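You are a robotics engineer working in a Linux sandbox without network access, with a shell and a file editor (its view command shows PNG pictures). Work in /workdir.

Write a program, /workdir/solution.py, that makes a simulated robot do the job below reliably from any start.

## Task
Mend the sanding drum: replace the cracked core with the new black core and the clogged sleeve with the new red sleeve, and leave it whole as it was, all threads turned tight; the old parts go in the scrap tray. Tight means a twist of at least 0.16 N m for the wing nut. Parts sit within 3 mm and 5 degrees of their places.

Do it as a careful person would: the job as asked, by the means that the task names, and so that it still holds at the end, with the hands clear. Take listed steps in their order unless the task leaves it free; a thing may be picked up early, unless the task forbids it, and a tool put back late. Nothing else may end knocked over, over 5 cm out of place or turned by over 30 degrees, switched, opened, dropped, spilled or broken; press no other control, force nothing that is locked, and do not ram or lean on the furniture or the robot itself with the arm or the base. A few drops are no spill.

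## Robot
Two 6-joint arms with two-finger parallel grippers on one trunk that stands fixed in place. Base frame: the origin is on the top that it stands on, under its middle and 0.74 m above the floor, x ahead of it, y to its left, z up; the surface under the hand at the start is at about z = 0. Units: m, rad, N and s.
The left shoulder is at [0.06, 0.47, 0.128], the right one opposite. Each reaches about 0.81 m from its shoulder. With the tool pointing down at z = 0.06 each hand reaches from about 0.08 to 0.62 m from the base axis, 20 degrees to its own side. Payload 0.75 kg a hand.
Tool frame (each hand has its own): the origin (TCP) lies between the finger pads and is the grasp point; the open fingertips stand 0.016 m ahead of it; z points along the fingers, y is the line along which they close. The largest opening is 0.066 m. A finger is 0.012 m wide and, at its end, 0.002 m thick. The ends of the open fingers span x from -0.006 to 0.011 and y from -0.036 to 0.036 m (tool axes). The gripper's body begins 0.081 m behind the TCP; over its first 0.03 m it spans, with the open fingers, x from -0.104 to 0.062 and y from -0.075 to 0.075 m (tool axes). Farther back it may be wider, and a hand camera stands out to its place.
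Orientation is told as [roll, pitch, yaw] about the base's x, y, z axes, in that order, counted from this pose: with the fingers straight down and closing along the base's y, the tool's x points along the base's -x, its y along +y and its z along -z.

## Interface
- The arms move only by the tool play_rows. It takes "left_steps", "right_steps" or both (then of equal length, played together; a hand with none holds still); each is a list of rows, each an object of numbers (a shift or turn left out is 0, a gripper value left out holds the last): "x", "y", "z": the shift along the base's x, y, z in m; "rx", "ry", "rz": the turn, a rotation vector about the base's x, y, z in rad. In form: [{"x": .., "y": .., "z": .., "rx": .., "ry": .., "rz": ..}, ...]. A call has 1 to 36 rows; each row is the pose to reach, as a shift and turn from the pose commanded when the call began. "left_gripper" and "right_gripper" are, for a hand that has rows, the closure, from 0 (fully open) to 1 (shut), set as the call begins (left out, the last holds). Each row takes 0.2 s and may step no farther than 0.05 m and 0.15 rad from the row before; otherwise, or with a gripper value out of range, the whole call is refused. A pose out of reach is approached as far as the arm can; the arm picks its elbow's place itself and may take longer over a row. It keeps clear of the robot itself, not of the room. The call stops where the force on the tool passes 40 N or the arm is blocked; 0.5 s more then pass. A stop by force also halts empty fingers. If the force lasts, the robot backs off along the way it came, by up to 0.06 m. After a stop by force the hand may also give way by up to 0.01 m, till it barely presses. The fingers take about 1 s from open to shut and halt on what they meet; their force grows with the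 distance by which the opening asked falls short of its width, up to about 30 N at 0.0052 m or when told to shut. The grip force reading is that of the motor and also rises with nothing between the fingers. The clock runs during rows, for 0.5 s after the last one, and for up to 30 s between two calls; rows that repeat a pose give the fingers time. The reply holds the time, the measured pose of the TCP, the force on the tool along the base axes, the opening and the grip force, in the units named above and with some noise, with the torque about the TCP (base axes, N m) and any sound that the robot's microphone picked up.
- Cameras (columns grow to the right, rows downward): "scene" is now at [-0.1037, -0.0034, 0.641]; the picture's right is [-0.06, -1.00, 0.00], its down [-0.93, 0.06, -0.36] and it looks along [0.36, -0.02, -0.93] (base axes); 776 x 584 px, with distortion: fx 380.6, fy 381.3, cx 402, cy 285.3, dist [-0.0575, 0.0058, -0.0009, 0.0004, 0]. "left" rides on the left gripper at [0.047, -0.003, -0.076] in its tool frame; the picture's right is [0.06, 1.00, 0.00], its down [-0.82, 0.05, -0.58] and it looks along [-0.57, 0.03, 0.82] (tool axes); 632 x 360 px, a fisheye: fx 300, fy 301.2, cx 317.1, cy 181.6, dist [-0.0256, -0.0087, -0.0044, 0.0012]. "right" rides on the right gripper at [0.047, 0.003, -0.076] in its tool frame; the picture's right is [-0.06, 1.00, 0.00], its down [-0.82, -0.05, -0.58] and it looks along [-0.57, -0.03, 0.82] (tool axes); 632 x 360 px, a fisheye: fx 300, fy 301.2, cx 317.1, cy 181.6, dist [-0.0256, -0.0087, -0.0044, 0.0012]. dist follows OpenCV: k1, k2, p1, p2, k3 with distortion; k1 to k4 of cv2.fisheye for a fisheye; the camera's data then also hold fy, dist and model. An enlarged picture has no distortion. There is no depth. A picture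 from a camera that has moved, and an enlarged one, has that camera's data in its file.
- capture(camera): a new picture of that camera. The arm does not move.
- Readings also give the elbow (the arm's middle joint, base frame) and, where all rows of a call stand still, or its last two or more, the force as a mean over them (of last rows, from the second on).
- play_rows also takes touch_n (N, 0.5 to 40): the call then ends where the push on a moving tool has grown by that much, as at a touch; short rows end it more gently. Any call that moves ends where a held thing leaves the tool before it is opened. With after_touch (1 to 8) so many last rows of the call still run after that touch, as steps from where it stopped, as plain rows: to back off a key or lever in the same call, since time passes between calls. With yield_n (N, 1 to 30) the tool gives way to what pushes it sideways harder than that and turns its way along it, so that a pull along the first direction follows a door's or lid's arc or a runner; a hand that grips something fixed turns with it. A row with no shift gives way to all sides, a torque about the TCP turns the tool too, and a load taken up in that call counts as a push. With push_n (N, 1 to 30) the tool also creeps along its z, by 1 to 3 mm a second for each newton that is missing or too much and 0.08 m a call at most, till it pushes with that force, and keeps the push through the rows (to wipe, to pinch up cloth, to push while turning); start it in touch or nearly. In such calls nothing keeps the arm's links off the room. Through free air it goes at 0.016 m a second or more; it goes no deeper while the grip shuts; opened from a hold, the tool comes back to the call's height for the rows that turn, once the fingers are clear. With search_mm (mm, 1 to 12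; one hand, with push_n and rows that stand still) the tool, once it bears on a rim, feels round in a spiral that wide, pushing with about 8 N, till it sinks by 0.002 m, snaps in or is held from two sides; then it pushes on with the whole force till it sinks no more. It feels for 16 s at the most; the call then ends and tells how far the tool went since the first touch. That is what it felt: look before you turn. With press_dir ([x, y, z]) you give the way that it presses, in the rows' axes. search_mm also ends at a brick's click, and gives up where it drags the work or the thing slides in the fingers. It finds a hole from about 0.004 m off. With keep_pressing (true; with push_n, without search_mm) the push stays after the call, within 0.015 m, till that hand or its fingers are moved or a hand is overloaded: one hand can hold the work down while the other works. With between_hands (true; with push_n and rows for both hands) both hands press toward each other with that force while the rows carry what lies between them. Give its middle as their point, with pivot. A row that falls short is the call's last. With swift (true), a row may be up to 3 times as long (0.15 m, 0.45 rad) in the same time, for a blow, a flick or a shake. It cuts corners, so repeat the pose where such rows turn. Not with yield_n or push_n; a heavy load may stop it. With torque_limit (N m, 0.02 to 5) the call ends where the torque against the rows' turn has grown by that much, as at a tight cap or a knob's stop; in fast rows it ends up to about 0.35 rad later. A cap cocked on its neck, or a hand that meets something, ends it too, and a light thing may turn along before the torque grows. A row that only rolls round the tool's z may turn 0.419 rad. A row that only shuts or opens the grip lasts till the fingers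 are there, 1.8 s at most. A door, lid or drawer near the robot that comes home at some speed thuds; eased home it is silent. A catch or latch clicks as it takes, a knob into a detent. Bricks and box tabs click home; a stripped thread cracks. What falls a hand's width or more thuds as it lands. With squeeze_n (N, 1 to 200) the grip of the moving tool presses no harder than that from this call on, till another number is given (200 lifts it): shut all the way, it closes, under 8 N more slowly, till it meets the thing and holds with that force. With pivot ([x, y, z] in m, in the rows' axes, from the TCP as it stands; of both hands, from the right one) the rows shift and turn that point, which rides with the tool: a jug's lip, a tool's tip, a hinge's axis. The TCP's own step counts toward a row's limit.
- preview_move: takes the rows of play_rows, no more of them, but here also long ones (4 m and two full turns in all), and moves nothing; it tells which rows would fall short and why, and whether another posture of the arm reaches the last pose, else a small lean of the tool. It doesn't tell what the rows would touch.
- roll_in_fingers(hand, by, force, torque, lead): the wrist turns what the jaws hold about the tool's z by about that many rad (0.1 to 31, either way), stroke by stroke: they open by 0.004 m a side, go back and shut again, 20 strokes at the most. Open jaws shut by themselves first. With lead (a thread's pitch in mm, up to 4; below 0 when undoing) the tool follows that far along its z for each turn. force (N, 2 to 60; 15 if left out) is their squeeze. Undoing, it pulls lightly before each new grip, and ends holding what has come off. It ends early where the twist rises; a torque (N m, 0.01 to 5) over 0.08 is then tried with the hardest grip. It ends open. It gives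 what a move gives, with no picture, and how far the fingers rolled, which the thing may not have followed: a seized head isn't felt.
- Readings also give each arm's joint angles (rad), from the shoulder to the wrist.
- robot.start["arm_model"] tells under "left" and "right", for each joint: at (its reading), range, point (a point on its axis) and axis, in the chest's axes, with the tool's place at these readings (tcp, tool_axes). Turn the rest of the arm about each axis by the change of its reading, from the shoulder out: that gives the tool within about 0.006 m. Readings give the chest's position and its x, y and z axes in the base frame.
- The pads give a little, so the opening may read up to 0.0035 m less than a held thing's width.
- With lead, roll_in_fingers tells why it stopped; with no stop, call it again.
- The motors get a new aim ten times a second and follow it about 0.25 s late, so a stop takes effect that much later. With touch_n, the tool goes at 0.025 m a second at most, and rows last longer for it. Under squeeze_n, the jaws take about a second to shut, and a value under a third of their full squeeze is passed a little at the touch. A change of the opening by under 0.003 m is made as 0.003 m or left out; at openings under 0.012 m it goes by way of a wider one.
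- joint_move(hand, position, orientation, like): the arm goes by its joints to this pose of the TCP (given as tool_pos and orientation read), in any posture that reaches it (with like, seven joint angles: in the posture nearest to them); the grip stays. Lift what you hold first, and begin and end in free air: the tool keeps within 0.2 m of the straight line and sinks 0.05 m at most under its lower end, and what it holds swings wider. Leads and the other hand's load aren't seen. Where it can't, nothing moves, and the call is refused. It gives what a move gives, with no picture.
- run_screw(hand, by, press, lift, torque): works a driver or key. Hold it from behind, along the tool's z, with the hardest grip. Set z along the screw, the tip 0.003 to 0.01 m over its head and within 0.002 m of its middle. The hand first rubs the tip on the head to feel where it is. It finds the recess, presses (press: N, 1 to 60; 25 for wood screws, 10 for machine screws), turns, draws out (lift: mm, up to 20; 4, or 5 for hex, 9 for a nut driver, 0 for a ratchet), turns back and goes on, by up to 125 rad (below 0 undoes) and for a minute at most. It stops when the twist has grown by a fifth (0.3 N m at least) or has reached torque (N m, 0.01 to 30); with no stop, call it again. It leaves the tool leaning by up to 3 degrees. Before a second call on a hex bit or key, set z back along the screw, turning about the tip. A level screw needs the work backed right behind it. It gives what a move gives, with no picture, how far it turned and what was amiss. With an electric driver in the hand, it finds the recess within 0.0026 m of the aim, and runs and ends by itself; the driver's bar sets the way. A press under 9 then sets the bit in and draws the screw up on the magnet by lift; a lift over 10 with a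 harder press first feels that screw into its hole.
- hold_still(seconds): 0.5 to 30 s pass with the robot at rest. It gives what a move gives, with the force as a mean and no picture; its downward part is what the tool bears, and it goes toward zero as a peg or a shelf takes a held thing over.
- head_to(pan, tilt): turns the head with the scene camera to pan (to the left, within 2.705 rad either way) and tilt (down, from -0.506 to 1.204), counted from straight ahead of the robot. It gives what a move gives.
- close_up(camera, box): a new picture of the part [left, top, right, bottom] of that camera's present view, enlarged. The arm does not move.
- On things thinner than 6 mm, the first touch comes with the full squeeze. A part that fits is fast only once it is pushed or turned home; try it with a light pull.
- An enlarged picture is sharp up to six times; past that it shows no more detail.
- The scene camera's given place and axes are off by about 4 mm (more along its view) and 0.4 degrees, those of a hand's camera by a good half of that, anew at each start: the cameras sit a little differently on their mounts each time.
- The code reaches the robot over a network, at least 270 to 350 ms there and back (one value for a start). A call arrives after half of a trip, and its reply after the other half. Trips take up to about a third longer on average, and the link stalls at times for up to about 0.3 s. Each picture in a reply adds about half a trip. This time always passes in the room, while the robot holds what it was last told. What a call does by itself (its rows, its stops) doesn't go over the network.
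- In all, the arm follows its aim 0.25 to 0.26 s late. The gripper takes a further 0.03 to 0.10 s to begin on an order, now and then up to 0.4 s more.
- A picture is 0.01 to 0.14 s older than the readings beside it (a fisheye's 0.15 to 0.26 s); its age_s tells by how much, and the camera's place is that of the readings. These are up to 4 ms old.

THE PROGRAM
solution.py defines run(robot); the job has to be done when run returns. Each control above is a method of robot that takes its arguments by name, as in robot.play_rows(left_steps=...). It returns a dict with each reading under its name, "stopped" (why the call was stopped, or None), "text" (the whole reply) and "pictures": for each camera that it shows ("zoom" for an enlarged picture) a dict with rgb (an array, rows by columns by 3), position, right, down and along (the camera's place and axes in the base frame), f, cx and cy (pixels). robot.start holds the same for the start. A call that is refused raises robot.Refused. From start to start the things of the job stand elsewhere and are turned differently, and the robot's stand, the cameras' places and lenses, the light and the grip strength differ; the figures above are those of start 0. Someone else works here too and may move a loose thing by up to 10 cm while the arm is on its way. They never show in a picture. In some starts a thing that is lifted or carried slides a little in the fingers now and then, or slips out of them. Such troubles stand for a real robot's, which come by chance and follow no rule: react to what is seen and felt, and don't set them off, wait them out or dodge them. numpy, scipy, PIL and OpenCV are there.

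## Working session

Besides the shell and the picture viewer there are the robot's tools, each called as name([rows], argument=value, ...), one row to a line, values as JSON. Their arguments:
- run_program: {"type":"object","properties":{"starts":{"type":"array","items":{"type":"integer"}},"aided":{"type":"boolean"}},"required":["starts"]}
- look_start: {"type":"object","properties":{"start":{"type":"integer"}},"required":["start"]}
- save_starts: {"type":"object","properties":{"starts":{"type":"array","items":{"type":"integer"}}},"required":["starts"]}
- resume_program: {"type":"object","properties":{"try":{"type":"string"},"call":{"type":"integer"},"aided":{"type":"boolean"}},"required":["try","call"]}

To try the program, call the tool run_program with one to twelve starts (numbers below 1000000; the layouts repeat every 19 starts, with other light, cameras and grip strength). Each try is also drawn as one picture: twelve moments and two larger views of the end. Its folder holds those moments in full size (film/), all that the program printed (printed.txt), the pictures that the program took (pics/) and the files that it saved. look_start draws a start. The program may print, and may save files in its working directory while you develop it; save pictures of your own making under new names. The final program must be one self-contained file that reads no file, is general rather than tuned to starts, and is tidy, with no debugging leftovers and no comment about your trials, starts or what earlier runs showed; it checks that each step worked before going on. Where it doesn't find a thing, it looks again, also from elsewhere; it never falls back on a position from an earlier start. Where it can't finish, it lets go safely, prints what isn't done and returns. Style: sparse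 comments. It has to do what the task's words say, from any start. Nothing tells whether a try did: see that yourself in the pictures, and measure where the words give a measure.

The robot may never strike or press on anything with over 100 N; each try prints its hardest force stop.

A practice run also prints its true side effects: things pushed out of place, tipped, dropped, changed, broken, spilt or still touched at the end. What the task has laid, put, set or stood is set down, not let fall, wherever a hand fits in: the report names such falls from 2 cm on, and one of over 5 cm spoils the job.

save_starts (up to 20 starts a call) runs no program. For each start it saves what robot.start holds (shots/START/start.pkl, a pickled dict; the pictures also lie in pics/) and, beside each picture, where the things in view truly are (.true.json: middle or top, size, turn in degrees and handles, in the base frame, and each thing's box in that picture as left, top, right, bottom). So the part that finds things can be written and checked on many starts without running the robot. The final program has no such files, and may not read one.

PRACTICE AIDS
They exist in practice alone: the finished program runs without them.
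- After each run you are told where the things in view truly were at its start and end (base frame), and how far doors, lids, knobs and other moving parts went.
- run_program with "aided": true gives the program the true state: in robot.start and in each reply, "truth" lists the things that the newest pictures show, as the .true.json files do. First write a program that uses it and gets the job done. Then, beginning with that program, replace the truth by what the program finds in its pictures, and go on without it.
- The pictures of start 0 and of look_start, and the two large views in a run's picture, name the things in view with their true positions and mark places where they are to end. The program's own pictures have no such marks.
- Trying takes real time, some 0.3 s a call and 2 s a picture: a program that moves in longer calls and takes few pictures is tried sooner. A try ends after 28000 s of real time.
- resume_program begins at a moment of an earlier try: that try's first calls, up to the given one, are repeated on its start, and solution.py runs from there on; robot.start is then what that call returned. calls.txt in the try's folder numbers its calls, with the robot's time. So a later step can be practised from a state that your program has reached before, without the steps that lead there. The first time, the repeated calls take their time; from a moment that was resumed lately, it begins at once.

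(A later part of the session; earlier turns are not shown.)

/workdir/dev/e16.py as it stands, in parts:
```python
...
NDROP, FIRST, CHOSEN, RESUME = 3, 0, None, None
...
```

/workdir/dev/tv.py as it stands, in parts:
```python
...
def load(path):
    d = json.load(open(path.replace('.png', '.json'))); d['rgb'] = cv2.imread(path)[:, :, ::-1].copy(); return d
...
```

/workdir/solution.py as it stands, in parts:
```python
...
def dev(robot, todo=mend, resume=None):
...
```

```bash
cd /workdir/dev; sed -n 331,620p p5.py; cat p6.py; cat mk.sh e13.py e16.py dv.py
```

```text
            if hand.reaches(tool(spot + [0, 0, TRAVEL], hand.azimuth(spot), tilt)):
                return hand, hand.azimuth(spot), tilt
        raise Trouble('the spindle is out of reach')

    def on_spindle(self, name):
        self.see_stand(*self.overhead(), doubtful=name)
        return name in self.stack

    def calibrate(self):
        spot = self.places['stand'][:3, 3]
        for hand in self.hands:
            if not hand.sight_fingers():
                self.clear_view(but=hand)
                hand.travel(tool([.25, .6 * hand.chain.points[0, 1], .3], 0))
                if not hand.sight_fingers():
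                    raise Mishap('the fingertips were not recognised')
            for twist, distance in (0, .27), (-1.2, .22), (1.2, .22), (0, .22):
                views = [(hand.azimuth(spot) + twist * (.4 if tilt else 1), tilt, distance) for tilt in TILTS]
                view = next((v for v in views if hand.reaches(aloft(self.stand_view(hand, *v)))), None)
                if view:
                    with suppress(Mishap):
                        self.see_stand(hand, *view)
            if len(hand.views) < 2:
                raise Mishap('the stand was not recognised')
        error = upright(*np.mean([hand.stand[:2, 3] for hand in self.hands], 0) - spot[:2])
        self.scene_error, self.first_sight.T = error @ self.scene_error, error @ self.first_sight.T
        self.places = {name: error @ T for name, T in self.places.items()}
        self.clutter = apply(error, self.clutter)

    def half_turns_up(self):
        return 2 * (self.nut[2, 3] - SEATS['wing nut']) / PITCH

    def strokes(self, sense, paces, **options):
        """Pushes the wings round by half turns, the fingers between them; returns whether they resisted."""
        hand, azimuth, tilt = self.overhead()
        twist = wrap(heading(hand.stand @ self.nut) + np.pi / 2 - azimuth + sense * .35, np.pi) - sense * .35
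        goal = tool(hand.stand[:3, 3] + [0, 0, .151], azimuth, tilt) @ upright(0, 0, -PAD[2], -twist)
        hand.enclose(goal)
        for i, pace in enumerate(paces):
            if i:
                hand.swing(goal[:3, 3], -sense * SWING, grip=0)
                hand.keep_at(goal[:3, 3])
            if hand.swing(goal[:3, 3], sense * SWING, pace, grip=FORK, **options):
                return True
        return False

    def loosen(self):
        hand = self.overhead()[0]
        for _ in range(4):
            if not self.on_spindle('wing nut') or self.nut[2, 3] > NUT_FREE - .002:
                return
            self.strokes(1, [.41] * int(16 - self.half_turns_up()))
            hand.grip(0)
            hand.rise()
        raise Trouble('the wing nut does not come loose')

    def tighten(self):
        hand = self.overhead()[0]
        if not self.on_spindle('wing nut'):
            self.attempt(self.carry, 'wing nut', 'stand')
            raise Mishap('the wing nut had come off')
        quick = int(np.clip(self.half_turns_up() - 2, 0, 11))
        if not self.strokes(-1, [.3] * quick + [.04] * 7, torque_limit=.15):
            self.free_hands()
            if self.on_spindle('wing nut') and self.nut[2, 3] > NUT_FREE - .002:
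                self.attempt(self.carry, 'wing nut', 'bench')
            raise Mishap('the wing nut did not come to bear')
        for _ in range(30):
            hand.roll(-.02)
            if hand.reading('torque')[2] > .35:
                break
        else:
            raise Mishap('the wing nut is not tight')
        hand.roll(.3)
        hand.grip(0)
        hand.rise()
        if not self.on_spindle('wing nut') or self.half_turns_up() > 3:
            raise Mishap('the wing nut is not down')

    def see_part(self, hand, name, least=.55):
        """Looks at a loose part; returns how far it is from where it was taken to be."""
        before, shot = self.places.pop(name), hand.look()
        self.cover_tall(shot, name, foot(name, before))
        tip = .01 if slant(before) < .1 else .08
        T, share = shot.match(SHAPES[name], before, [.015, .015, .002, tip, tip, .15], 100)
        if share < .8:
            other, better = shot.recognise(name, foot(name, before))
            if better > max(share + .1, .72):
                T, share = self.grounded(name, other, shot), better
        if share < least:
            raise Mishap(f'the {name} is not where it was')
        self.places[name] = tidied(name, T)
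        return cKDTree(body(name, before)).query(body(name, T))[0].max()

    def aim(self, hand, name, yaw, tilt):
        """Looks at a part until it is sure where it is; returns its pose and the grip for it."""
        def grip(T):
            return gripping(name, T, yaw + keyed(name, T) * wrap(heading(T) - heading(planned), np.pi), tilt)

        planned = self.places['stand'] @ self.seated(name) if name in self.stack else self.places[name]
        if name in self.stack:
            self.see_stand(hand, yaw, tilt)
            return hand.stand @ self.seated(name), grip(hand.stand @ self.seated(name))
        self.clear_view(but=hand)
        for distance in .18, .145, .145, .145:
            hand.travel(backed(grip(self.places[name]), distance))
            change = self.see_part(hand, name)
            if change > .015 or abs(slant(self.places[name]) - slant(planned)) > .1:
                break
            if distance < .15 and change < .004:
                return self.places[name], grip(self.places[name])
        raise Mishap(f'the {name} has moved')

    def pick(self, hand, name, yaw, tilt):
        T, grip = self.aim(hand, name, yaw, tilt)
        self.failed_grips.append(grip)
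        hand.enclose(grip, opening(name, T, heading(grip)))
        self.stack = [other for other in self.stack if other != name]
        self.places.pop(name, None)
        self.laid.discard(name)
        width, _, _, squeeze = GRIPS[name]
        hand.span = hand.grip(1, squeeze_n=squeeze)
        square = slant(T) < .1 and not crosswise(name, T, heading(grip))
        if abs(hand.span - width) > .004 and (square or hand.span < .008):
            raise Mishap(f'the fingers missed the {name}')
        self.failed_grips.pop()
        hand.load, hand.held = name, inv(hand.where()) @ (upright(*T[:3, 3], heading(grip)) if square else T)
        hand.go(aloft(grip), step=.008)

    @staticmethod
    def see_held(hand, shot):
        """Finds how the part now sits in the fingers; returns whether it was recognised."""
        squash = [1.025, .97, 1] if hand.load == 'black core' else 1
        shape = [(points * squash, *rest) for points, *rest in SHAPES[hand.load]]
        T, share = shot.match(shape, hand.where() @ hand.held, [.004, .002, .006, .01, .15, .05], shot.pixels(.009, hand.where()[:3, 3]))
        if share > .55:
            hand.held = inv(hand.where()) @ T
        shot.cover(shape, hand.where() @ hand.held)
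        return share > .55

    def tray_in_place(self, shot):
        before = self.places['tray']
        T, share = shot.fit(SHAPES['tray'], before, [.015, .015, .002, .005, .005, .1], 60)
        if share < .4:
            self.find_tray()
        else:
            self.move_tray(T)
        return share >= .4 and norm(gap(before, T)[:2]) < .006

    def set_down(self, hand, target, tilt):
        name = hand.load
        for _ in range(5):
            drop = self.plan_drop(hand, name, hand.held, target, tilt)
            if drop is None:
                break
            spot, yaw = drop
            self.clear_view(but=hand)
            hand.travel(lifted(putting(name, hand.held, spot, yaw, tilt), .06))
            shot, tray = hand.look(WIDE), self.places['tray']
            self.see_held(hand, shot)
            if target == 'tray' and not self.tray_in_place(shot):
                continue
            goal = putting(name, hand.held, spot + gap(tray, self.places['tray'])[:3], yaw, tilt)
            hand.go(lifted(goal, .05))
            hand.lower(lifted(goal, -.002))
            if gap(goal, hand.where())[2] < .012:
                T = goal @ hand.held
                self.places[name] = upright(*foot(name, T), heading(T)) if slant(T) < .5 else tidied(name, T)
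                hand.release()
                self.laid.add(name)
                hand.go(lifted(goal, .05), step=.008)
                hand.grip(0)
                hand.travel(backed(goal, .18))
                self.see_part(hand, name)
                return
            self.clutter = np.vstack([self.clutter, foot(name, hand.where() @ hand.held)])
            hand.rise()
        raise Mishap(f'there is no room for the {name}')

    def see_spindle(self, hand, shot):
        stand, share = shot.fit(stand_shape(self.stack), hand.stand, np.repeat([.002, .003], 3))
        if share > .45:
            hand.keep_stand(stand)
        if hand.load != 'red sleeve':
            reach = shot.pixels(.0035, apply(hand.stand, [0, 0, TIP]))
            stand, share = shot.fit(SPINDLE_END, hand.stand, [.002, .002, .0005, 1e-5, 1e-5, 1e-5], reach)
            if share > .8:
                hand.keep_stand(stand)

    def thread_on(self, hand, tilt):
        name = hand.load
        yaw = self.yaw_at_stand(hand, name, tilt, True)
        if yaw is None:
            raise Mishap('the way to the spindle is not free')
        entry = SEATS['washer'] if name == 'red sleeve' else TIP
        seat = NUT_FREE if name == 'wing nut' else SEATS[name]

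        def at(height):
            return upright(*hand.stand[:2, 3], hand.stand[2, 3] + height, yaw) @ inv(hand.held)

        def height():
            return (hand.where() @ hand.held)[2, 3] - hand.stand[2, 3]

        for _ in range(3):
            hand.travel(aside(at(TIP + .02), tilt))
            shot = hand.look()
            if not self.see_held(hand, shot):
                raise Mishap(f'the {name} has shifted in the fingers')
            self.see_spindle(hand, shot)
            hand.go(at(TIP + .014), at(entry + .014), step=.008)
            hand.settle(at(entry + .006), .0007)
            hand.go(at(max(entry - .011, seat - .004)), step=.003, learn=False)
            if height() < entry - .005:
                hand.lower(at(seat - .004))
                if height() < seat + .004:
                    hand.release()
                    hand.rise()
                    return self.see_stand(hand, yaw, tilt, doubtful=name)
            hand.go(at(TIP + .02), step=.008)
        raise Mishap(f'the {name} does not go on')

    def transfer(self, name, target, margin):
        """Takes a part there in one go, if a hand can."""
        plan = self.plan(name, target, margin)
        if plan:
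            hand, yaw, tilt, end = plan
            self.pick(hand, name, yaw, tilt)
            if target == 'stand':
                self.thread_on(hand, end)
            else:
                self.set_down(hand, target, end)
        return bool(plan)

    def arrived(self, name, target):
        if target == 'stand' or name in self.stack:
            return target == 'stand' and name in self.stack
        spot = foot(name, self.places[name])
        return name in self.laid and self.over('tray', spot, .015) if target == 'tray' else not self.perched(spot)

    def carry(self, name, target):
        for _ in range(8):
            if name not in self.stack and name not in self.places:
                self.search(name)
            if self.arrived(name, target):
                return
            if not any(self.transfer(*move, margin) for margin in (ROOMY, TIGHT) for move in self.moves(name, target)):
                raise Trouble(f'no hand can get at the {name}')
        raise Trouble(f'the {name} could not be brought to its place')

    def check_scrap(self):
        self.find_tray()
        for name in SCRAP:
            if name in self.places:
                spot = foot(name, self.places.pop(name))
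                self.spotted(name, self.scene(self.scene().box_round(spot)), spot)
            self.carry(name, 'tray')

    def free_hands(self):
        for hand in self.hands:
            if hand.load:
                hand.rise()
                self.set_down(hand, 'bench', lean(hand.where()))
            elif hand.reading('grip_width') < .06:
                hand.release()
            hand.rise()

    def attempt(self, step, *details):
        for _ in range(8):
            try:
                self.free_hands()
                return step(*details)
            except (Mishap, self.robot.Refused) as mishap:
                print(f'Trying again: {mishap}.')
        raise Trouble('it failed again and again')

    def steps(self):
        moves = [(f'take off the {name}', self.carry, name, 'bench') for name in ('wing nut', 'washer')]
        moves += [(f'scrap the {name}', self.carry, name, 'tray') for name in SCRAP]
        moves += [(f'put on the {name}', self.carry, name, 'stand') for name in ('black core', 'red sleeve', 'washer', 'wing nut')]
        return [('find the things', self.survey), ('measure the stand', self.calibrate), ('undo the wing nut', self.loosen),
                *moves, ('tighten the wing nut', self.tighten), ('check the scrap tray', self.check_scrap),
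                ('clear the hands', self.clear_view)]

    def withdraw(self):
        for step in self.free_hands, self.free_hands, self.clear_view:
            with suppress(Mishap, Trouble, self.robot.Refused):
                step()


def run(robot):
    job = Job(robot)
    steps = job.steps()
    for i, (_, *step) in enumerate(steps):
        try:
            job.attempt(*step)
        except Trouble as trouble:
            job.withdraw()
            print(f'Stopped, as {trouble}. Not done: ' + '; '.join(title for title, *_ in steps[i:]) + '.')
            return
    print('The sanding drum is mended.')
cd /workdir/dev; cat p1.py p2.py p3.py p4.py p5.py dv.py $1 > ../solution.py; python3 -c "import ast;ast.parse(open('/workdir/solution.py').read())"
def run(robot):
    dev(robot)
def todo(job, b):
    rng = np.random.default_rng(int(abs(b.start['left_tool_pos'][0]) * 1e6 + abs(b.start['right_force'][0]) * 1e3))
    names = ['wing nut', 'washer', 'clogged sleeve', 'cracked core', 'black core', 'red sleeve', 'washer', 'wing nut']
    chosen = {i: (rng.integers(3), rng.uniform(.1, .95)) for i in rng.choice(8, NDROP, replace=False, p=np.array([2, 1, 1, 1, 1, 1, 1, 2]) / 10)}
    chosen = CHOSEN or chosen
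    state = dict(step=-1, go=0); go = Hand.go
    def dropping(h, *goals, **k):
        if h.load and state['step'] in chosen and h.load == names[state['step']]:
            which, u = chosen[state['step']]
            if state['go'] == which:
                del chosen[state['step']]
                path = [T for a, z in zip((h.where(),) + goals, goals[:2]) for T in between(a, z, .01, .1)]
                i = int(u * (len(path) - 1)); h.move(*path[i % 3:i + 1:3], learn=False)
                b.say('DROP', h.load, which, 'u%.2f' % u, fmt(h.where() @ h.held)); print('DROP', h.load, mm((h.where() @ h.held)[:3, 3]))
                h.move(path[min(i + 2, len(path) - 1)], grip=.1, squeeze_n=200, step=.01, learn=False); h.grip(0)
                name, h.load = h.load, None
                raise Mishap(f'the {name} has left the fingers')
            state['go'] += 1
        return go(h, *goals, **k)
    Hand.go = dropping
    for i, (title, *step) in list(enumerate(job.steps()))[FIRST:]:
        state.update(step=i - 3, go=0)
        try: job.attempt(*step)
        except Trouble as e:
            b.say('TROUBLE', title, e); print('TROUBLE', b.n, title, e); job.withdraw(); return
    print('mended', b.n, '%.0fs' % b.t)
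NDROP, FIRST, CHOSEN, RESUME = 3, 0, None, None
def run(robot):
    dev(robot, todo, RESUME)
import pickle, time, os, traceback, sys
np.set_printoptions(precision=4, suppress=True, linewidth=220)
ALIAS = {'washer': 'clamp washer', 'stand': 'guide wheel', 'tray': 'scrap tray'}
class Spy:
    def __init__(s, robot, n=0): s.r = robot; s.start = robot.start; s.Refused = robot.Refused; s.n = n; s.log = []; s.truth = robot.start.get('truth'); s.fits = []; s.out = open('trace.txt', 'w'); s.t = 0; s.pic = None; s.hook = None
    def say(s, *a): print(s.n, '%.0fs' % s.t, *a, file=s.out, flush=True)
    def __getattr__(s, name):
        def f(**kw):
            try: r = getattr(s.r, name)(**kw)
            except s.Refused as e: s.say('   REFUSED', name, str(e)[:200]); raise
            s.n += 1; s.t = r.get('time', s.t)
            if 'truth' in r: s.truth = r['truth']
            if r.get('pictures'): s.pic = s.n
            if any('out of reach' in k for k in r) and name != 'preview_move': s.say('   SHORT', r['text'][:200])
            if r.get('stopped'): s.say('   STOP', r['stopped'][:130])
            if name == 'preview_move' and 'short' in r['text']: s.say('   PREVIEW', r['text'][:120])
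            if r.get('sound'): s.say('   SOUND', r['sound'])
            s.log.append((s.n, name, kw, {k: v for k, v in r.items() if k not in ('pictures', 'text')})); return r
        return f
    def thing(s, name):
        for o in s.truth or []:
            if o['name'] == ALIAS.get(name, name) and 'centre' in o: return o
    def tr(s, *names): return ' | '.join('%s %s y%s t%s' % (n, (np.array(o['centre']) * 1000).round().astype(int), o['yaw'], o['tilt']) for n in names for o in [s.thing(n)] if o)
def fmt(T): return '%s r%s' % ((T[:3, 3] * 1000).round(1), np.degrees(turn_vector(T[:3, :3])).round(1))
def mm(p): return (np.array(p) * 1000).round().astype(int)
def instrument(b, job):
    depth = [0]
    def spy(name):
        f = getattr(Shot, name)
        def g(shot, shape, guess, *a, **k):
            depth[0] += 1
            try: T, q = f(shot, shape, guess, *a, **k)
            finally: depth[0] -= 1
            if not depth[0]:
                who = sys._getframe(1).f_code.co_name
                b.fits.append(dict(pic=b.pic, who=who + ':' + name, cam=shot.T, covers=list(shot.covers), shape=SHAPES[shape] if name == 'recognise' else shape, guess=guess, args=a, T=T, q=q, truth=b.truth))
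                if who != 'find': b.say('   ', name, who, 'q%.2f' % q, fmt(T), *(['d', (gap(guess, T)[:3] * 1000).round(1)] if name in ('fit', 'match') else ['at', mm(guess)] if name == 'recognise' else []))
            return T, q
        setattr(Shot, name, g)
    for n in 'fit', 'match', 'likeliest', 'recognise': spy(n)
    def wrap_method(cls, name, after=None):
        f = getattr(cls, name)
        def g(self, *a, **k):
            if name in ('carry', 'loosen', 'tighten', 'search', 'survey', 'calibrate', 'check_scrap'):
                pickle.dump((b.n, [{k: dict(v.__dict__, cues=None, image=v.image.astype(np.uint8)) if isinstance(v, Shot) else v for k, v in o.__dict__.items() if k not in ('robot', 'reply', 'hands', 'chain')} for o in [self] + self.hands]), open('cp%d.pkl' % b.n, 'wb'))
                b.say('STEP', name, *a)
            try: r = f(self, *a, **k)
            except (Mishap, Trouble) as e:
                if not hasattr(e, 'told'): b.say('MISHAP', name, repr(e), [f.name + ':%d' % f.lineno for f in traceback.extract_tb(e.__traceback__) if f.name != 'g']); e.told = 1
                raise
            if after: b.say(' ', name, after(self, a, r))
            return r
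        setattr(cls, name, g)
    state = lambda h: '%s %s F%s w%.4f %s' % (h.side[0], fmt(h.where() @ h.held) if h.load else (h.where()[:3, 3] * 1000).round(1), h.reading('force'), h.reading('grip_width'), b.tr(h.load) if h.load else '')
    for n in ('carry', 'loosen', 'tighten'): wrap_method(Job, n, lambda j, a, r: b.tr(a[0] if a and isinstance(a[0], str) else 'wing nut'))
    for n in ('survey', 'check_scrap', 'calibrate', 'free_hands', 'thread_on', 'set_down'): wrap_method(Job, n)
    wrap_method(Job, 'search', lambda j, a, r: ('%s foot %s ' % (fmt(j.places[a[0]]), mm(foot(a[0], j.places[a[0]]))) if a[0] in j.places else 'on stack ') + b.tr(a[0]))
    wrap_method(Job, 'plan', lambda j, a, r: '%s -> ' % (a,) + ('%s yaw %.2f tilt %.2f end %.2f' % (r[0].side, *r[1:]) if r else 'NONE'))
    wrap_method(Job, 'pick', lambda j, a, r: state(a[0]))
    wrap_method(Job, 'see_stand', lambda j, a, r: '%s %s off %s nut z%.1f yaw %.0f n%d %s' % (a[0].side[0], fmt(a[0].stand), (a[0].offsets * 1000).round(), j.nut[2, 3] * 1000, np.degrees(wrap(heading(a[0].stand @ j.nut) - np.pi / 2, np.pi)), len(j.stack), b.tr('wing nut') if 'wing nut' in j.stack else ''))
    wrap_method(Job, 'see_part', lambda j, a, r: b.tr(a[1]))
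    held = Job.see_held
    def see_held(hand, shot):
        r = held(hand, shot); b.say('  see_held', state(hand)); return r
    Job.see_held = staticmethod(see_held)
    wrap_method(Hand, 'sight_fingers', lambda h, a, r: fmt(h.mount))
    wrap_method(Arm, 'settle', lambda h, a, r: 'miss %s ' % (gap(a[0], h.where())[:3] * 1000).round(1) + state(h))
    rel = Hand.release
    def release(h):
        if h.load: b.say('  release', state(h))
        rel(h)
    Hand.release = release
def mend(job, b, first=0):
    for title, *step in job.steps()[first:]:
        try: job.attempt(*step)
        except Trouble as e:
            b.say('TROUBLE', title, e); print('TROUBLE', b.n, title, e); job.withdraw(); return
    print('mended', b.n, '%.0fs' % b.t)
def dev(robot, todo=mend, resume=None):
    n = 0
    if resume: n, states = pickle.load(open('/workdir/runs/' + resume + '.pkl', 'rb'))
    b = Spy(robot, n); job = Job(b); instrument(b, job)
    if resume:
        for o, d in zip([job] + job.hands, states): o.__dict__.update(d)
        d = job.first_sight; job.first_sight = Shot.__new__(Shot); job.first_sight.__dict__.update(d, image=d['image'].astype(np.float32))
    try: todo(job, b)
    except Exception as e: b.say('FAIL', repr(e), [f.name + ':%d' % f.lineno for f in traceback.extract_tb(e.__traceback__)][2:]); print('FAIL', b.n, repr(e))
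    pickle.dump(b.log, open('log.pkl', 'wb')); pickle.dump(b.fits, open('fits.pkl', 'wb'))
```

```bash
cd /workdir/dev; time python3 t7.py 1 3 2>&1 | tail -30; ls ../runs | tail -20; cat tr.sh; sh mk.sh e16.py; echo "FIRST, CHOSEN, RESUME = 10, {99:(0,0)}, '033_start77/cp362'" >> ../solution.py; ls ../runs/033_start77 | head -40
```

```text
1 [30  9]  | l t0.00 1.3 0.0 [17  9] | l t0.00 0.0 0.0 [33 25] | r t0.50 0.0 0.2 | r t0.50 0.0 -0.0 | l t0.50 2.3 -0.0 | l t0.00 0.0 0.0 | l t0.00 0.0 0.0 | l t0.00 0.0 0.0 18s
3 [16 10]  | l t0.00 1.6 0.0 [ 9 25] | l t0.00 0.0 -0.5 [27 11] | r t0.35 0.2 0.2 | r t0.35 0.2 1.0 | l t0.00 0.0 -0.0 | l t0.20 1.3 -0.0 | l t0.00 -0.5 0.0 | l t0.00 0.0 0.0 21s
029_start75
029_start76
029_start78
029_start79
029_start80
030_start58
031_start58
032_start58
033_start62
033_start63
033_start64
033_start69
033_start73
033_start74
033_start75
033_start76
033_start77
033_start78
033_start79
033_start80
#!/bin/sh
# tr.sh run from to : trace without the small stuff
awk -v a=${2:-0} -v b=${3:-99999} '$1>=a && $1<=b' /workdir/runs/$1/trace.txt | grep -v "PREVIEW\|recognise.*q0.[0-4]\|settle\|match see_held\|fit see_spindle" | cut -c1-${4:-165}
calls.txt
cp123.pkl
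cp145.pkl
cp192.pkl
cp2.pkl
cp227.pkl
cp264.pkl
cp28.pkl
cp295.pkl
cp314.pkl
cp327.pkl
cp362.pkl
cp6.pkl
cp73.pkl
cp89.pkl
cp97.pkl
film
film.png
fits.pkl
log.pkl
pics
printed.txt
solution.py
trace.txt
real	0m39.604s
user	0m36.123s
sys	0m2.629s
```

resume_program(try="033_start77", call=362, aided=true)

```text
start 77: the program ran to its end; ended at 949 s after 124 calls; force stops 0; side effects: none; picture: runs/034_start77/film.png
truly, at the start (base frame, m): guide wheel middle [0.3, 0.09, 0.068], turned -90.0 degrees; black core middle [0.197, 0.394, 0.025], turned 142.0 degrees; red sleeve middle [0.212, 0.269, 0.025], turned 114.0 degrees; clamp washer middle [0.3, 0.09, 0.13], turned -90.0 degrees; wing nut middle [0.3, 0.09, 0.149], turned -90.0 degrees; clogged sleeve middle [0.3, 0.09, 0.099], turned -90.0 degrees; scrap tray top [0.167, -0.215, 0.004], turned -93.0 degrees; scrap tray middle [0.167, -0.215, 0.018], turned -93.0 degrees; oil can middle [0.63, 0.62, 0.093], turned -60.0 degrees
truly, at the end (base frame, m): guide wheel middle [0.3, 0.09, 0.068], turned -89.0 degrees; black core middle [0.3, 0.09, 0.099], turned 96.0 degrees; red sleeve middle [0.3, 0.089, 0.099], turned 111.0 degrees; clamp washer middle [0.3, 0.09, 0.13], turned -112.0 degrees; wing nut middle [0.3, 0.09, 0.149], turned 37.0 degrees; cracked core middle [0.167, -0.252, 0.029], turned -96.0 degrees; clogged sleeve middle [0.17, -0.175, 0.029], turned -35.0 degrees; scrap tray top [0.168, -0.213, 0.004], turned -93.0 degrees; scrap tray middle [0.168, -0.213, 0.018], turned -93.0 degrees
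mended 486 944s
```

```bash
cd /workdir/dev; ./tr.sh 034_start77 362 500 | head -90; sh mk.sh e16.py; echo "FIRST, CHOSEN, RESUME = 10, {99:(0,0)}, '033_start80/cp362'" >> ../solution.py
```

```text
362 0s STEP carry wing nut stand
362 0s   plan ('wing nut', 'stand', 0.003) -> NONE
364 0s   plan ('wing nut', 'bench', 0.003) -> left yaw -0.29 tilt 0.62 end 0.62
366 670s     match see_part q0.92 [226.1  88.6   0. ] r[  0.    0.  101.8] d [-1.2  2.9 -0.1]
366 670s   see_part wing nut [227  90  12] y12.0 t0
368 672s     match see_part q0.87 [225.9  89.2  -0.1] r[  0.1  -0.  101.7] d [-0.2  0.6 -0.2]
368 672s   see_part wing nut [227  90  12] y12.0 t0
376 689s   pick l [225.   89.2 186.5] r[ -0.1   0.4 101.6] F[ 0.8 -0.8 -5.3] w0.0194 wing nut [226  90 199] y8.0 t2
379 693s   see_held l [172.5  89.3  60. ] r[-0.1 -0.4 44.2] F[ 0.4 -1.9  2.9] w0.0194 wing nut [173  90  73] y-47.0 t1
384 701s   release l [171.2  88.4  -0.3] r[-0.  -0.4 43.5] F[-1.3  0.9  5.5] w0.0194 wing nut [172  89  12] y-48.0 t1
390 712s     match see_part q0.91 [170.7  88.   -0.3] r[ 0.  -0.  41.3] d [ 0.7 -2.  -0.3]
390 712s   see_part wing nut [172  89  12] y-48.0 t0
392 712s   plan ('wing nut', 'stand', 0.003) -> left yaw -2.42 tilt 0.00 end 0.00
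395 721s     match see_part q0.89 [170.9  87.6  -0.3] r[-0.   0.  41.7] d [ 0.1 -0.5 -0. ]
395 721s   see_part wing nut [172  89  12] y-48.0 t0
397 723s     match see_part q0.78 [170.8  87.4  -0.5] r[-0.   0.1 41.7] d [-0.1 -0.2 -0.2]
397 723s     recognise see_part q0.76 [170.8  87.   -0.7] r[  -0.2   -1.9 -137.7] at [171  88   0]
397 723s   see_part wing nut [172  89  12] y-48.0 t0
405 741s   pick l [170.5  88.1 181.7] r[  -0.     0.3 -138.7] F[-0.3  0.  -5.1] w0.0451 wing nut [172  89 195] y-48.0 t0
408 745s   see_held l [314.9  65.8 179.7] r[  0.3   0.5 -57.2] F[ 5.7 -8.1  4.4] w0.0451 wing nut [316  67 191] y32.0 t0
416 757s   release l [299.5  88.6 145.7] r[  0.   -0.2 -57.8] F[ 1.6 -3.  14. ] w0.0451 wing nut [300  90 158] y32.0 t0
421 763s     match see_stand q0.85 [299.2  88.4   0.4] r[-0.1 -0.1 -0.1] d [-0.2 -0.   0.1]
421 763s     match see_stand q0.85 [299.2  88.4   0.3] r[-0.1 -0.1 -0.1] d [-0.2 -0.   0.1]
421 763s     likeliest see_stand q0.94 [299.2  88.7 145.3] r[  0.2  -0.2 122. ]
421 763s   see_stand l [299.   88.6   0.3] r[ 0.   0.  -0.1] off [-5. -2.  4. 18.  0. 17.] nut z144.9 yaw 32 n4 wing nut [300  90 158] y32.0 t0
421 763s   carry wing nut [300  90 158] y32.0 t0
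421 763s STEP tighten
423 766s     match see_stand q0.82 [300.6  87.3  -0.4] r[-0.3 -0.4 -0. ] d [ 1.6 -1.3 -0.7]
423 766s     match see_stand q0.82 [299.6  88.2   0.6] r[-0.1 -0.1 -0.1] d [ 0.7 -0.4  0.3]
423 766s     likeliest see_stand q0.93 [299.8  88.3 145.4] r[ -0.2  -0.  122. ]
423 766s   see_stand l [299.5  88.2  -0.3] r[ 0.  0. -0.] off [-5. -2.  3. 18.  1. 17.] nut z145.7 yaw 32 n4 wing nut [300  90 158] y32.0 t0
460 914s    STOP stopped in row 28 (left hand): the torque grew by the amount asked; the commanded pose is now the measured one
479 937s     match see_stand q0.89 [299.4  88.4   0.4] r[-0.1 -0.1 -0.1] d [-0.1  0.2  0.7]
479 937s     match see_stand q0.88 [299.4  88.4   0.4] r[-0.1 -0.1 -0.1] d [-0.1  0.2  0.7]
479 937s     likeliest see_stand q0.90 [299.3  88.5 136.3] r[  0.   0. 127.]
479 937s   see_stand l [299.2  88.6   0.4] r[ 0.   0.  -0.1] off [-5. -2.  3. 18.  1. 17.] nut z135.9 yaw 37 n4 wing nut [300  90 149] y37.0 t0
479 937s   tighten wing nut [300  90 149] y37.0 t0
479 937s STEP check_scrap
484 944s     recognise spotted q0.96 [ 158.4 -200.7   31.3] r[-43.8  82.3  43.2] at [ 171 -179    3]
484 944s STEP carry clogged sleeve tray
484 944s   carry clogged sleeve [ 170 -175   29] y-35.0 t90
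486 944s     recognise spotted q0.99 [ 167.  -255.    14.4] r[-1.9 -1.7 -0.8] at [ 170 -252    4]
486 944s STEP carry cracked core tray
486 944s   carry cracked core [ 167 -252   29] y-96.0 t0
```

resume_program(try="033_start80", call=362, aided=true)

```text
start 80: the program ran to its end; ended at 1027 s after 133 calls; force stops 0; side effects: none; picture: runs/035_start80/film.png
truly, at the start (base frame, m): guide wheel middle [0.2, 0.09, 0.068], turned -90.0 degrees; black core middle [0.005, 0.248, 0.025], turned 39.0 degrees; red sleeve middle [0.092, 0.104, 0.025], turned 59.0 degrees; clamp washer middle [0.2, 0.09, 0.13], turned -90.0 degrees; wing nut middle [0.2, 0.09, 0.149], turned -90.0 degrees; clogged sleeve middle [0.2, 0.09, 0.099], turned -90.0 degrees; scrap tray top [0.259, -0.258, 0.004], turned -93.0 degrees; leaflet middle [0.411, 0.222, 0.133], turned -82.0 degrees; scrap tray middle [0.259, -0.258, 0.018], turned -93.0 degrees
truly, at the end (base frame, m): guide wheel middle [0.2, 0.09, 0.068], turned -90.0 degrees; black core middle [0.2, 0.09, 0.099], turned -93.0 degrees; red sleeve middle [0.2, 0.089, 0.099], turned -158.0 degrees; clamp washer middle [0.2, 0.09, 0.13], turned 18.0 degrees; wing nut middle [0.2, 0.09, 0.149], turned 24.0 degrees; cracked core middle [0.257, -0.296, 0.029], turned -84.0 degrees; clogged sleeve middle [0.261, -0.223, 0.029], turned -102.0 degrees; scrap tray top [0.259, -0.257, 0.004], turned -93.0 degrees; leaflet middle [0.411, 0.222, 0.133], turned -82.0 degrees; scrap tray middle [0.259, -0.257, 0.018], turned -93.0 degrees; oil can middle [0.53, 0.62, 0.093], turned -60.0 degrees
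mended 495 1022s
```

```bash
cd /workdir/dev; ./tr.sh 035_start80 362 430 | grep "plan\|MISH\|pick\|release\|STOP"; cat > res.py <<'E'
import sys, pickle, subprocess
table = {}
for a in sys.argv[1:]:
    run, cp, first = a.split(':')
    log = pickle.load(open(f'/workdir/runs/{run}/log.pkl', 'rb'))
    t = [r['time'] for n, _, _, r in log if n <= int(cp) and 'time' in r][-1]
    table[t] = (int(first), f'{run}/cp{cp}')
subprocess.run(['sh', 'mk.sh', 'e16.py'])
open('../solution.py', 'a').write(f'''
TABLE = {table!r}
def run(robot):
    global FIRST, CHOSEN, RESUME
    FIRST, RESUME = TABLE[min(TABLE, key=lambda t: abs(t - robot.start['time']))]; CHOSEN = {{99: (0, 0)}}
    dev(robot, todo, RESUME)
''')
print(table)
E
python3 res.py 033_start76:310:10 033_start79:390:10 033_start63:214:7 033_start73:287:8 033_start78:201:6
```

```text
372 708s   plan ('wing nut', 'stand', 0.003) -> NONE
372 708s   plan ('wing nut', 'bench', 0.003) -> NONE
372 708s   plan ('wing nut', 'stand', -0.002) -> NONE
374 708s   plan ('wing nut', 'bench', -0.002) -> left yaw -1.86 tilt 0.50 end 0.50
388 744s   pick l [206.4 163.8 184.2] r[ -0.3  -0.3 -47.4] F[-0.6 -1.8 -4.3] w0.0190 wing nut [207 169 197] y47.0 t0
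396 758s   release l [210.9 229.    0. ] r[-0.6  0.9 19.6] F[-2.2  1.2  8.1] w0.0190 wing nut [213 232  12] y111.0 t0
404 768s   plan ('wing nut', 'stand', 0.003) -> left yaw 0.37 tilt 0.00 end 0.00
417 795s   pick l [211.7 228.3 183.8] r[ 0.2  0.5 20.9] F[ 0.3 -0.4 -5.6] w0.0454 wing nut [212 233 195] y111.0 t0
424 807s   release l [198.5  85.5 145.4] r[  0.   -0.1 -69.8] F[-0.1  0.  14.3] w0.0454 wing nut [200  90 158] y19.0 t0
{593.0: (10, '033_start76/cp310'), 762.9: (10, '033_start79/cp390'), 410.1: (7, '033_start63/cp214'), 557.4: (8, '033_start73/cp287'), 421.2: (6, '033_start78/cp201')}
```

resume_program(try="033_start76", call=310, aided=true)

```text
start 76: the program ran to its end; ended at 1068 s after 285 calls; force stops 0; side effects: none; picture: runs/036_start76/film.png
truly, at the start (base frame, m): guide wheel middle [0.2, -0.01, 0.068], turned -90.0 degrees; black core middle [0.18, 0.303, 0.025], turned 166.0 degrees; red sleeve middle [0.007, 0.253, 0.025], turned -158.0 degrees; clamp washer middle [0.2, -0.01, 0.13], turned -90.0 degrees; wing nut middle [0.2, -0.01, 0.149], turned -90.0 degrees; clogged sleeve middle [0.2, -0.01, 0.099], turned -90.0 degrees; scrap tray top [0.161, -0.278, 0.004], turned -99.0 degrees; scrap tray middle [0.161, -0.278, 0.018], turned -99.0 degrees; oil can middle [0.53, 0.52, 0.093], turned -60.0 degrees; leaflet middle [0.416, -0.065, 0.133], turned -84.0 degrees
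truly, at the end (base frame, m): guide wheel middle [0.2, -0.01, 0.068], turned -90.0 degrees; black core middle [0.2, -0.01, 0.099], turned 73.0 degrees; red sleeve middle [0.2, -0.01, 0.099], turned 159.0 degrees; clamp washer middle [0.2, -0.01, 0.13], turned -90.0 degrees; wing nut middle [0.099, -0.106, 0.009], turned 110.0 degrees; cracked core middle [0.156, -0.313, 0.029], turned -105.0 degrees; clogged sleeve middle [0.166, -0.244, 0.029], turned -100.0 degrees; scrap tray top [0.16, -0.279, 0.004], turned -99.0 degrees; oil can middle [0.53, 0.52, 0.093], turned -60.0 degrees; scrap tray middle [0.16, -0.279, 0.018], turned -99.0 degrees
Trying again: the wing nut is not where it was.
TROUBLE 593 put on the wing nut the wing nut could not be brought to its place
```

resume_program(try="033_start79", call=390, aided=true)

```text
start 79: the program ran to its end; ended at 784 s after 2 calls; force stops 0; side effects: none; picture: runs/037_start79/film.png
truly, at the start (base frame, m): guide wheel middle [0.15, 0.09, 0.068], turned -90.0 degrees; black core middle [0.201, 0.234, 0.025], turned -144.0 degrees; red sleeve middle [0.046, 0.127, 0.025], turned 147.0 degrees; clamp washer middle [0.15, 0.09, 0.13], turned -90.0 degrees; wing nut middle [0.15, 0.09, 0.149], turned -90.0 degrees; clogged sleeve middle [0.15, 0.09, 0.099], turned -90.0 degrees; scrap tray top [0.186, -0.256, 0.004], turned -60.0 degrees; leaflet middle [0.434, 0.216, 0.133], turned -84.0 degrees; oil can middle [0.48, 0.62, 0.093], turned -60.0 degrees; scrap tray middle [0.186, -0.256, 0.018], turned -60.0 degrees
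truly, at the end (base frame, m): guide wheel middle [0.15, 0.089, 0.068], turned -92.0 degrees; black core middle [0.15, 0.09, 0.099], turned -149.0 degrees; red sleeve middle [0.151, 0.089, 0.099], turned 90.0 degrees; clamp washer middle [0.15, 0.09, 0.13], turned -72.0 degrees; wing nut middle [0.072, 0.152, 0.009], turned -29.0 degrees; cracked core middle [0.201, -0.286, 0.029], turned -162.0 degrees; clogged sleeve middle [0.168, -0.226, 0.029], turned -106.0 degrees; scrap tray top [0.186, -0.256, 0.004], turned -60.0 degrees; oil can middle [0.48, 0.62, 0.093], turned -60.0 degrees; leaflet middle [0.434, 0.216, 0.133], turned -84.0 degrees; scrap tray middle [0.186, -0.256, 0.018], turned -60.0 degrees
TROUBLE 392 put on the wing nut no hand can get at the wing nut
```

resume_program(try="033_start63", call=214, aided=true)

```text
start 63: the program ran to its end; ended at 996 s after 276 calls; force stops 0; side effects: none; picture: runs/038_start63/film.png
truly, at the start (base frame, m): guide wheel middle [0.25, -0.06, 0.068], turned -90.0 degrees; black core middle [0.344, -0.062, 0.025], turned 26.0 degrees; red sleeve middle [0.16, 0.272, 0.025], turned -118.0 degrees; clamp washer middle [0.25, -0.06, 0.13], turned -90.0 degrees; wing nut middle [0.25, -0.06, 0.149], turned -90.0 degrees; clogged sleeve middle [0.25, -0.06, 0.099], turned -90.0 degrees; scrap tray top [0.326, -0.33, 0.004], turned -82.0 degrees; oil can middle [0.58, 0.47, 0.093], turned -60.0 degrees; scrap tray middle [0.326, -0.33, 0.018], turned -82.0 degrees; leaflet middle [0.561, 0.006, 0.133], turned -90.0 degrees
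truly, at the end (base frame, m): guide wheel middle [0.251, -0.06, 0.068], turned -91.0 degrees; black core middle [0.25, -0.06, 0.099], turned 20.0 degrees; red sleeve middle [0.25, -0.061, 0.099], turned -126.0 degrees; clamp washer middle [0.25, -0.06, 0.13], turned -91.0 degrees; wing nut middle [0.25, -0.06, 0.149], turned -18.0 degrees; cracked core middle [0.331, -0.365, 0.029], turned -93.0 degrees; clogged sleeve middle [0.321, -0.294, 0.029], turned 153.0 degrees; scrap tray top [0.326, -0.33, 0.004], turned -82.0 degrees; scrap tray middle [0.326, -0.33, 0.018], turned -82.0 degrees; oil can middle [0.58, 0.47, 0.093], turned -60.0 degrees
Trying again: the black core is not where it was.
mended 490 991s
```

resume_program(try="033_start73", call=287, aided=true)

```text
start 73: the program ran to its end; ended at 958 s after 187 calls; force stops 0; side effects: none; picture: runs/039_start73/film.png
truly, at the start (base frame, m): guide wheel middle [0.3, 0.09, 0.068], turned -90.0 degrees; black core middle [0.332, 0.208, 0.025], turned -118.0 degrees; red sleeve middle [0.04, 0.267, 0.025], turned 79.0 degrees; clamp washer middle [0.3, 0.09, 0.13], turned -90.0 degrees; wing nut middle [0.3, 0.09, 0.149], turned -90.0 degrees; clogged sleeve middle [0.3, 0.09, 0.099], turned -90.0 degrees; scrap tray top [0.338, -0.187, 0.004], turned -65.0 degrees; leaflet middle [0.566, 0.225, 0.133], turned -102.0 degrees; scrap tray middle [0.338, -0.187, 0.018], turned -65.0 degrees
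truly, at the end (base frame, m): guide wheel middle [0.3, 0.09, 0.068], turned -88.0 degrees; black core middle [0.3, 0.09, 0.099], turned -131.0 degrees; red sleeve middle [0.3, 0.09, 0.099], turned 131.0 degrees; clamp washer middle [0.3, 0.09, 0.13], turned -89.0 degrees; wing nut middle [0.3, 0.09, 0.149], turned 37.0 degrees; cracked core middle [0.353, -0.222, 0.026], turned 22.0 degrees; clogged sleeve middle [0.32, -0.157, 0.029], turned -86.0 degrees; scrap tray top [0.339, -0.188, 0.004], turned -65.0 degrees; scrap tray middle [0.339, -0.188, 0.018], turned -65.0 degrees; leaflet middle [0.566, 0.225, 0.133], turned -102.0 degrees
mended 474 954s
```

resume_program(try="033_start78", call=201, aided=true)

```text
start 78: the program ran to its end; ended at 980 s after 383 calls; force stops 0; side effects: drum washer on the floor; picture: runs/040_start78/film.png
truly, at the start (base frame, m): guide wheel middle [0.3, 0.09, 0.068], turned -90.0 degrees; black core middle [0.406, 0.124, 0.025], turned -120.0 degrees; red sleeve middle [0.32, 0.251, 0.025], turned -37.0 degrees; clamp washer middle [0.3, 0.09, 0.13], turned -90.0 degrees; wing nut middle [0.3, 0.09, 0.149], turned -90.0 degrees; clogged sleeve middle [0.3, 0.09, 0.099], turned -90.0 degrees; scrap tray top [0.368, -0.098, 0.004], turned -62.0 degrees; leaflet middle [0.622, 0.151, 0.133], turned -89.0 degrees; scrap tray middle [0.368, -0.098, 0.018], turned -62.0 degrees
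truly, at the end (base frame, m): guide wheel middle [0.3, 0.09, 0.068], turned -90.0 degrees; black core middle [0.406, 0.124, 0.025], turned -120.0 degrees; red sleeve middle [0.32, 0.251, 0.025], turned -37.0 degrees; clamp washer middle [-1.368, 0.24, -0.715], turned -3.0 degrees; wing nut middle [0.168, 0.089, 0.012], turned 17.0 degrees; cracked core middle [0.249, -0.167, 0.025], turned -43.0 degrees; clogged sleeve middle [0.35, -0.068, 0.029], turned -15.0 degrees; scrap tray top [0.368, -0.098, 0.004], turned -62.0 degrees
TROUBLE 582 scrap the cracked core the cracked core could not be brought to its place
```

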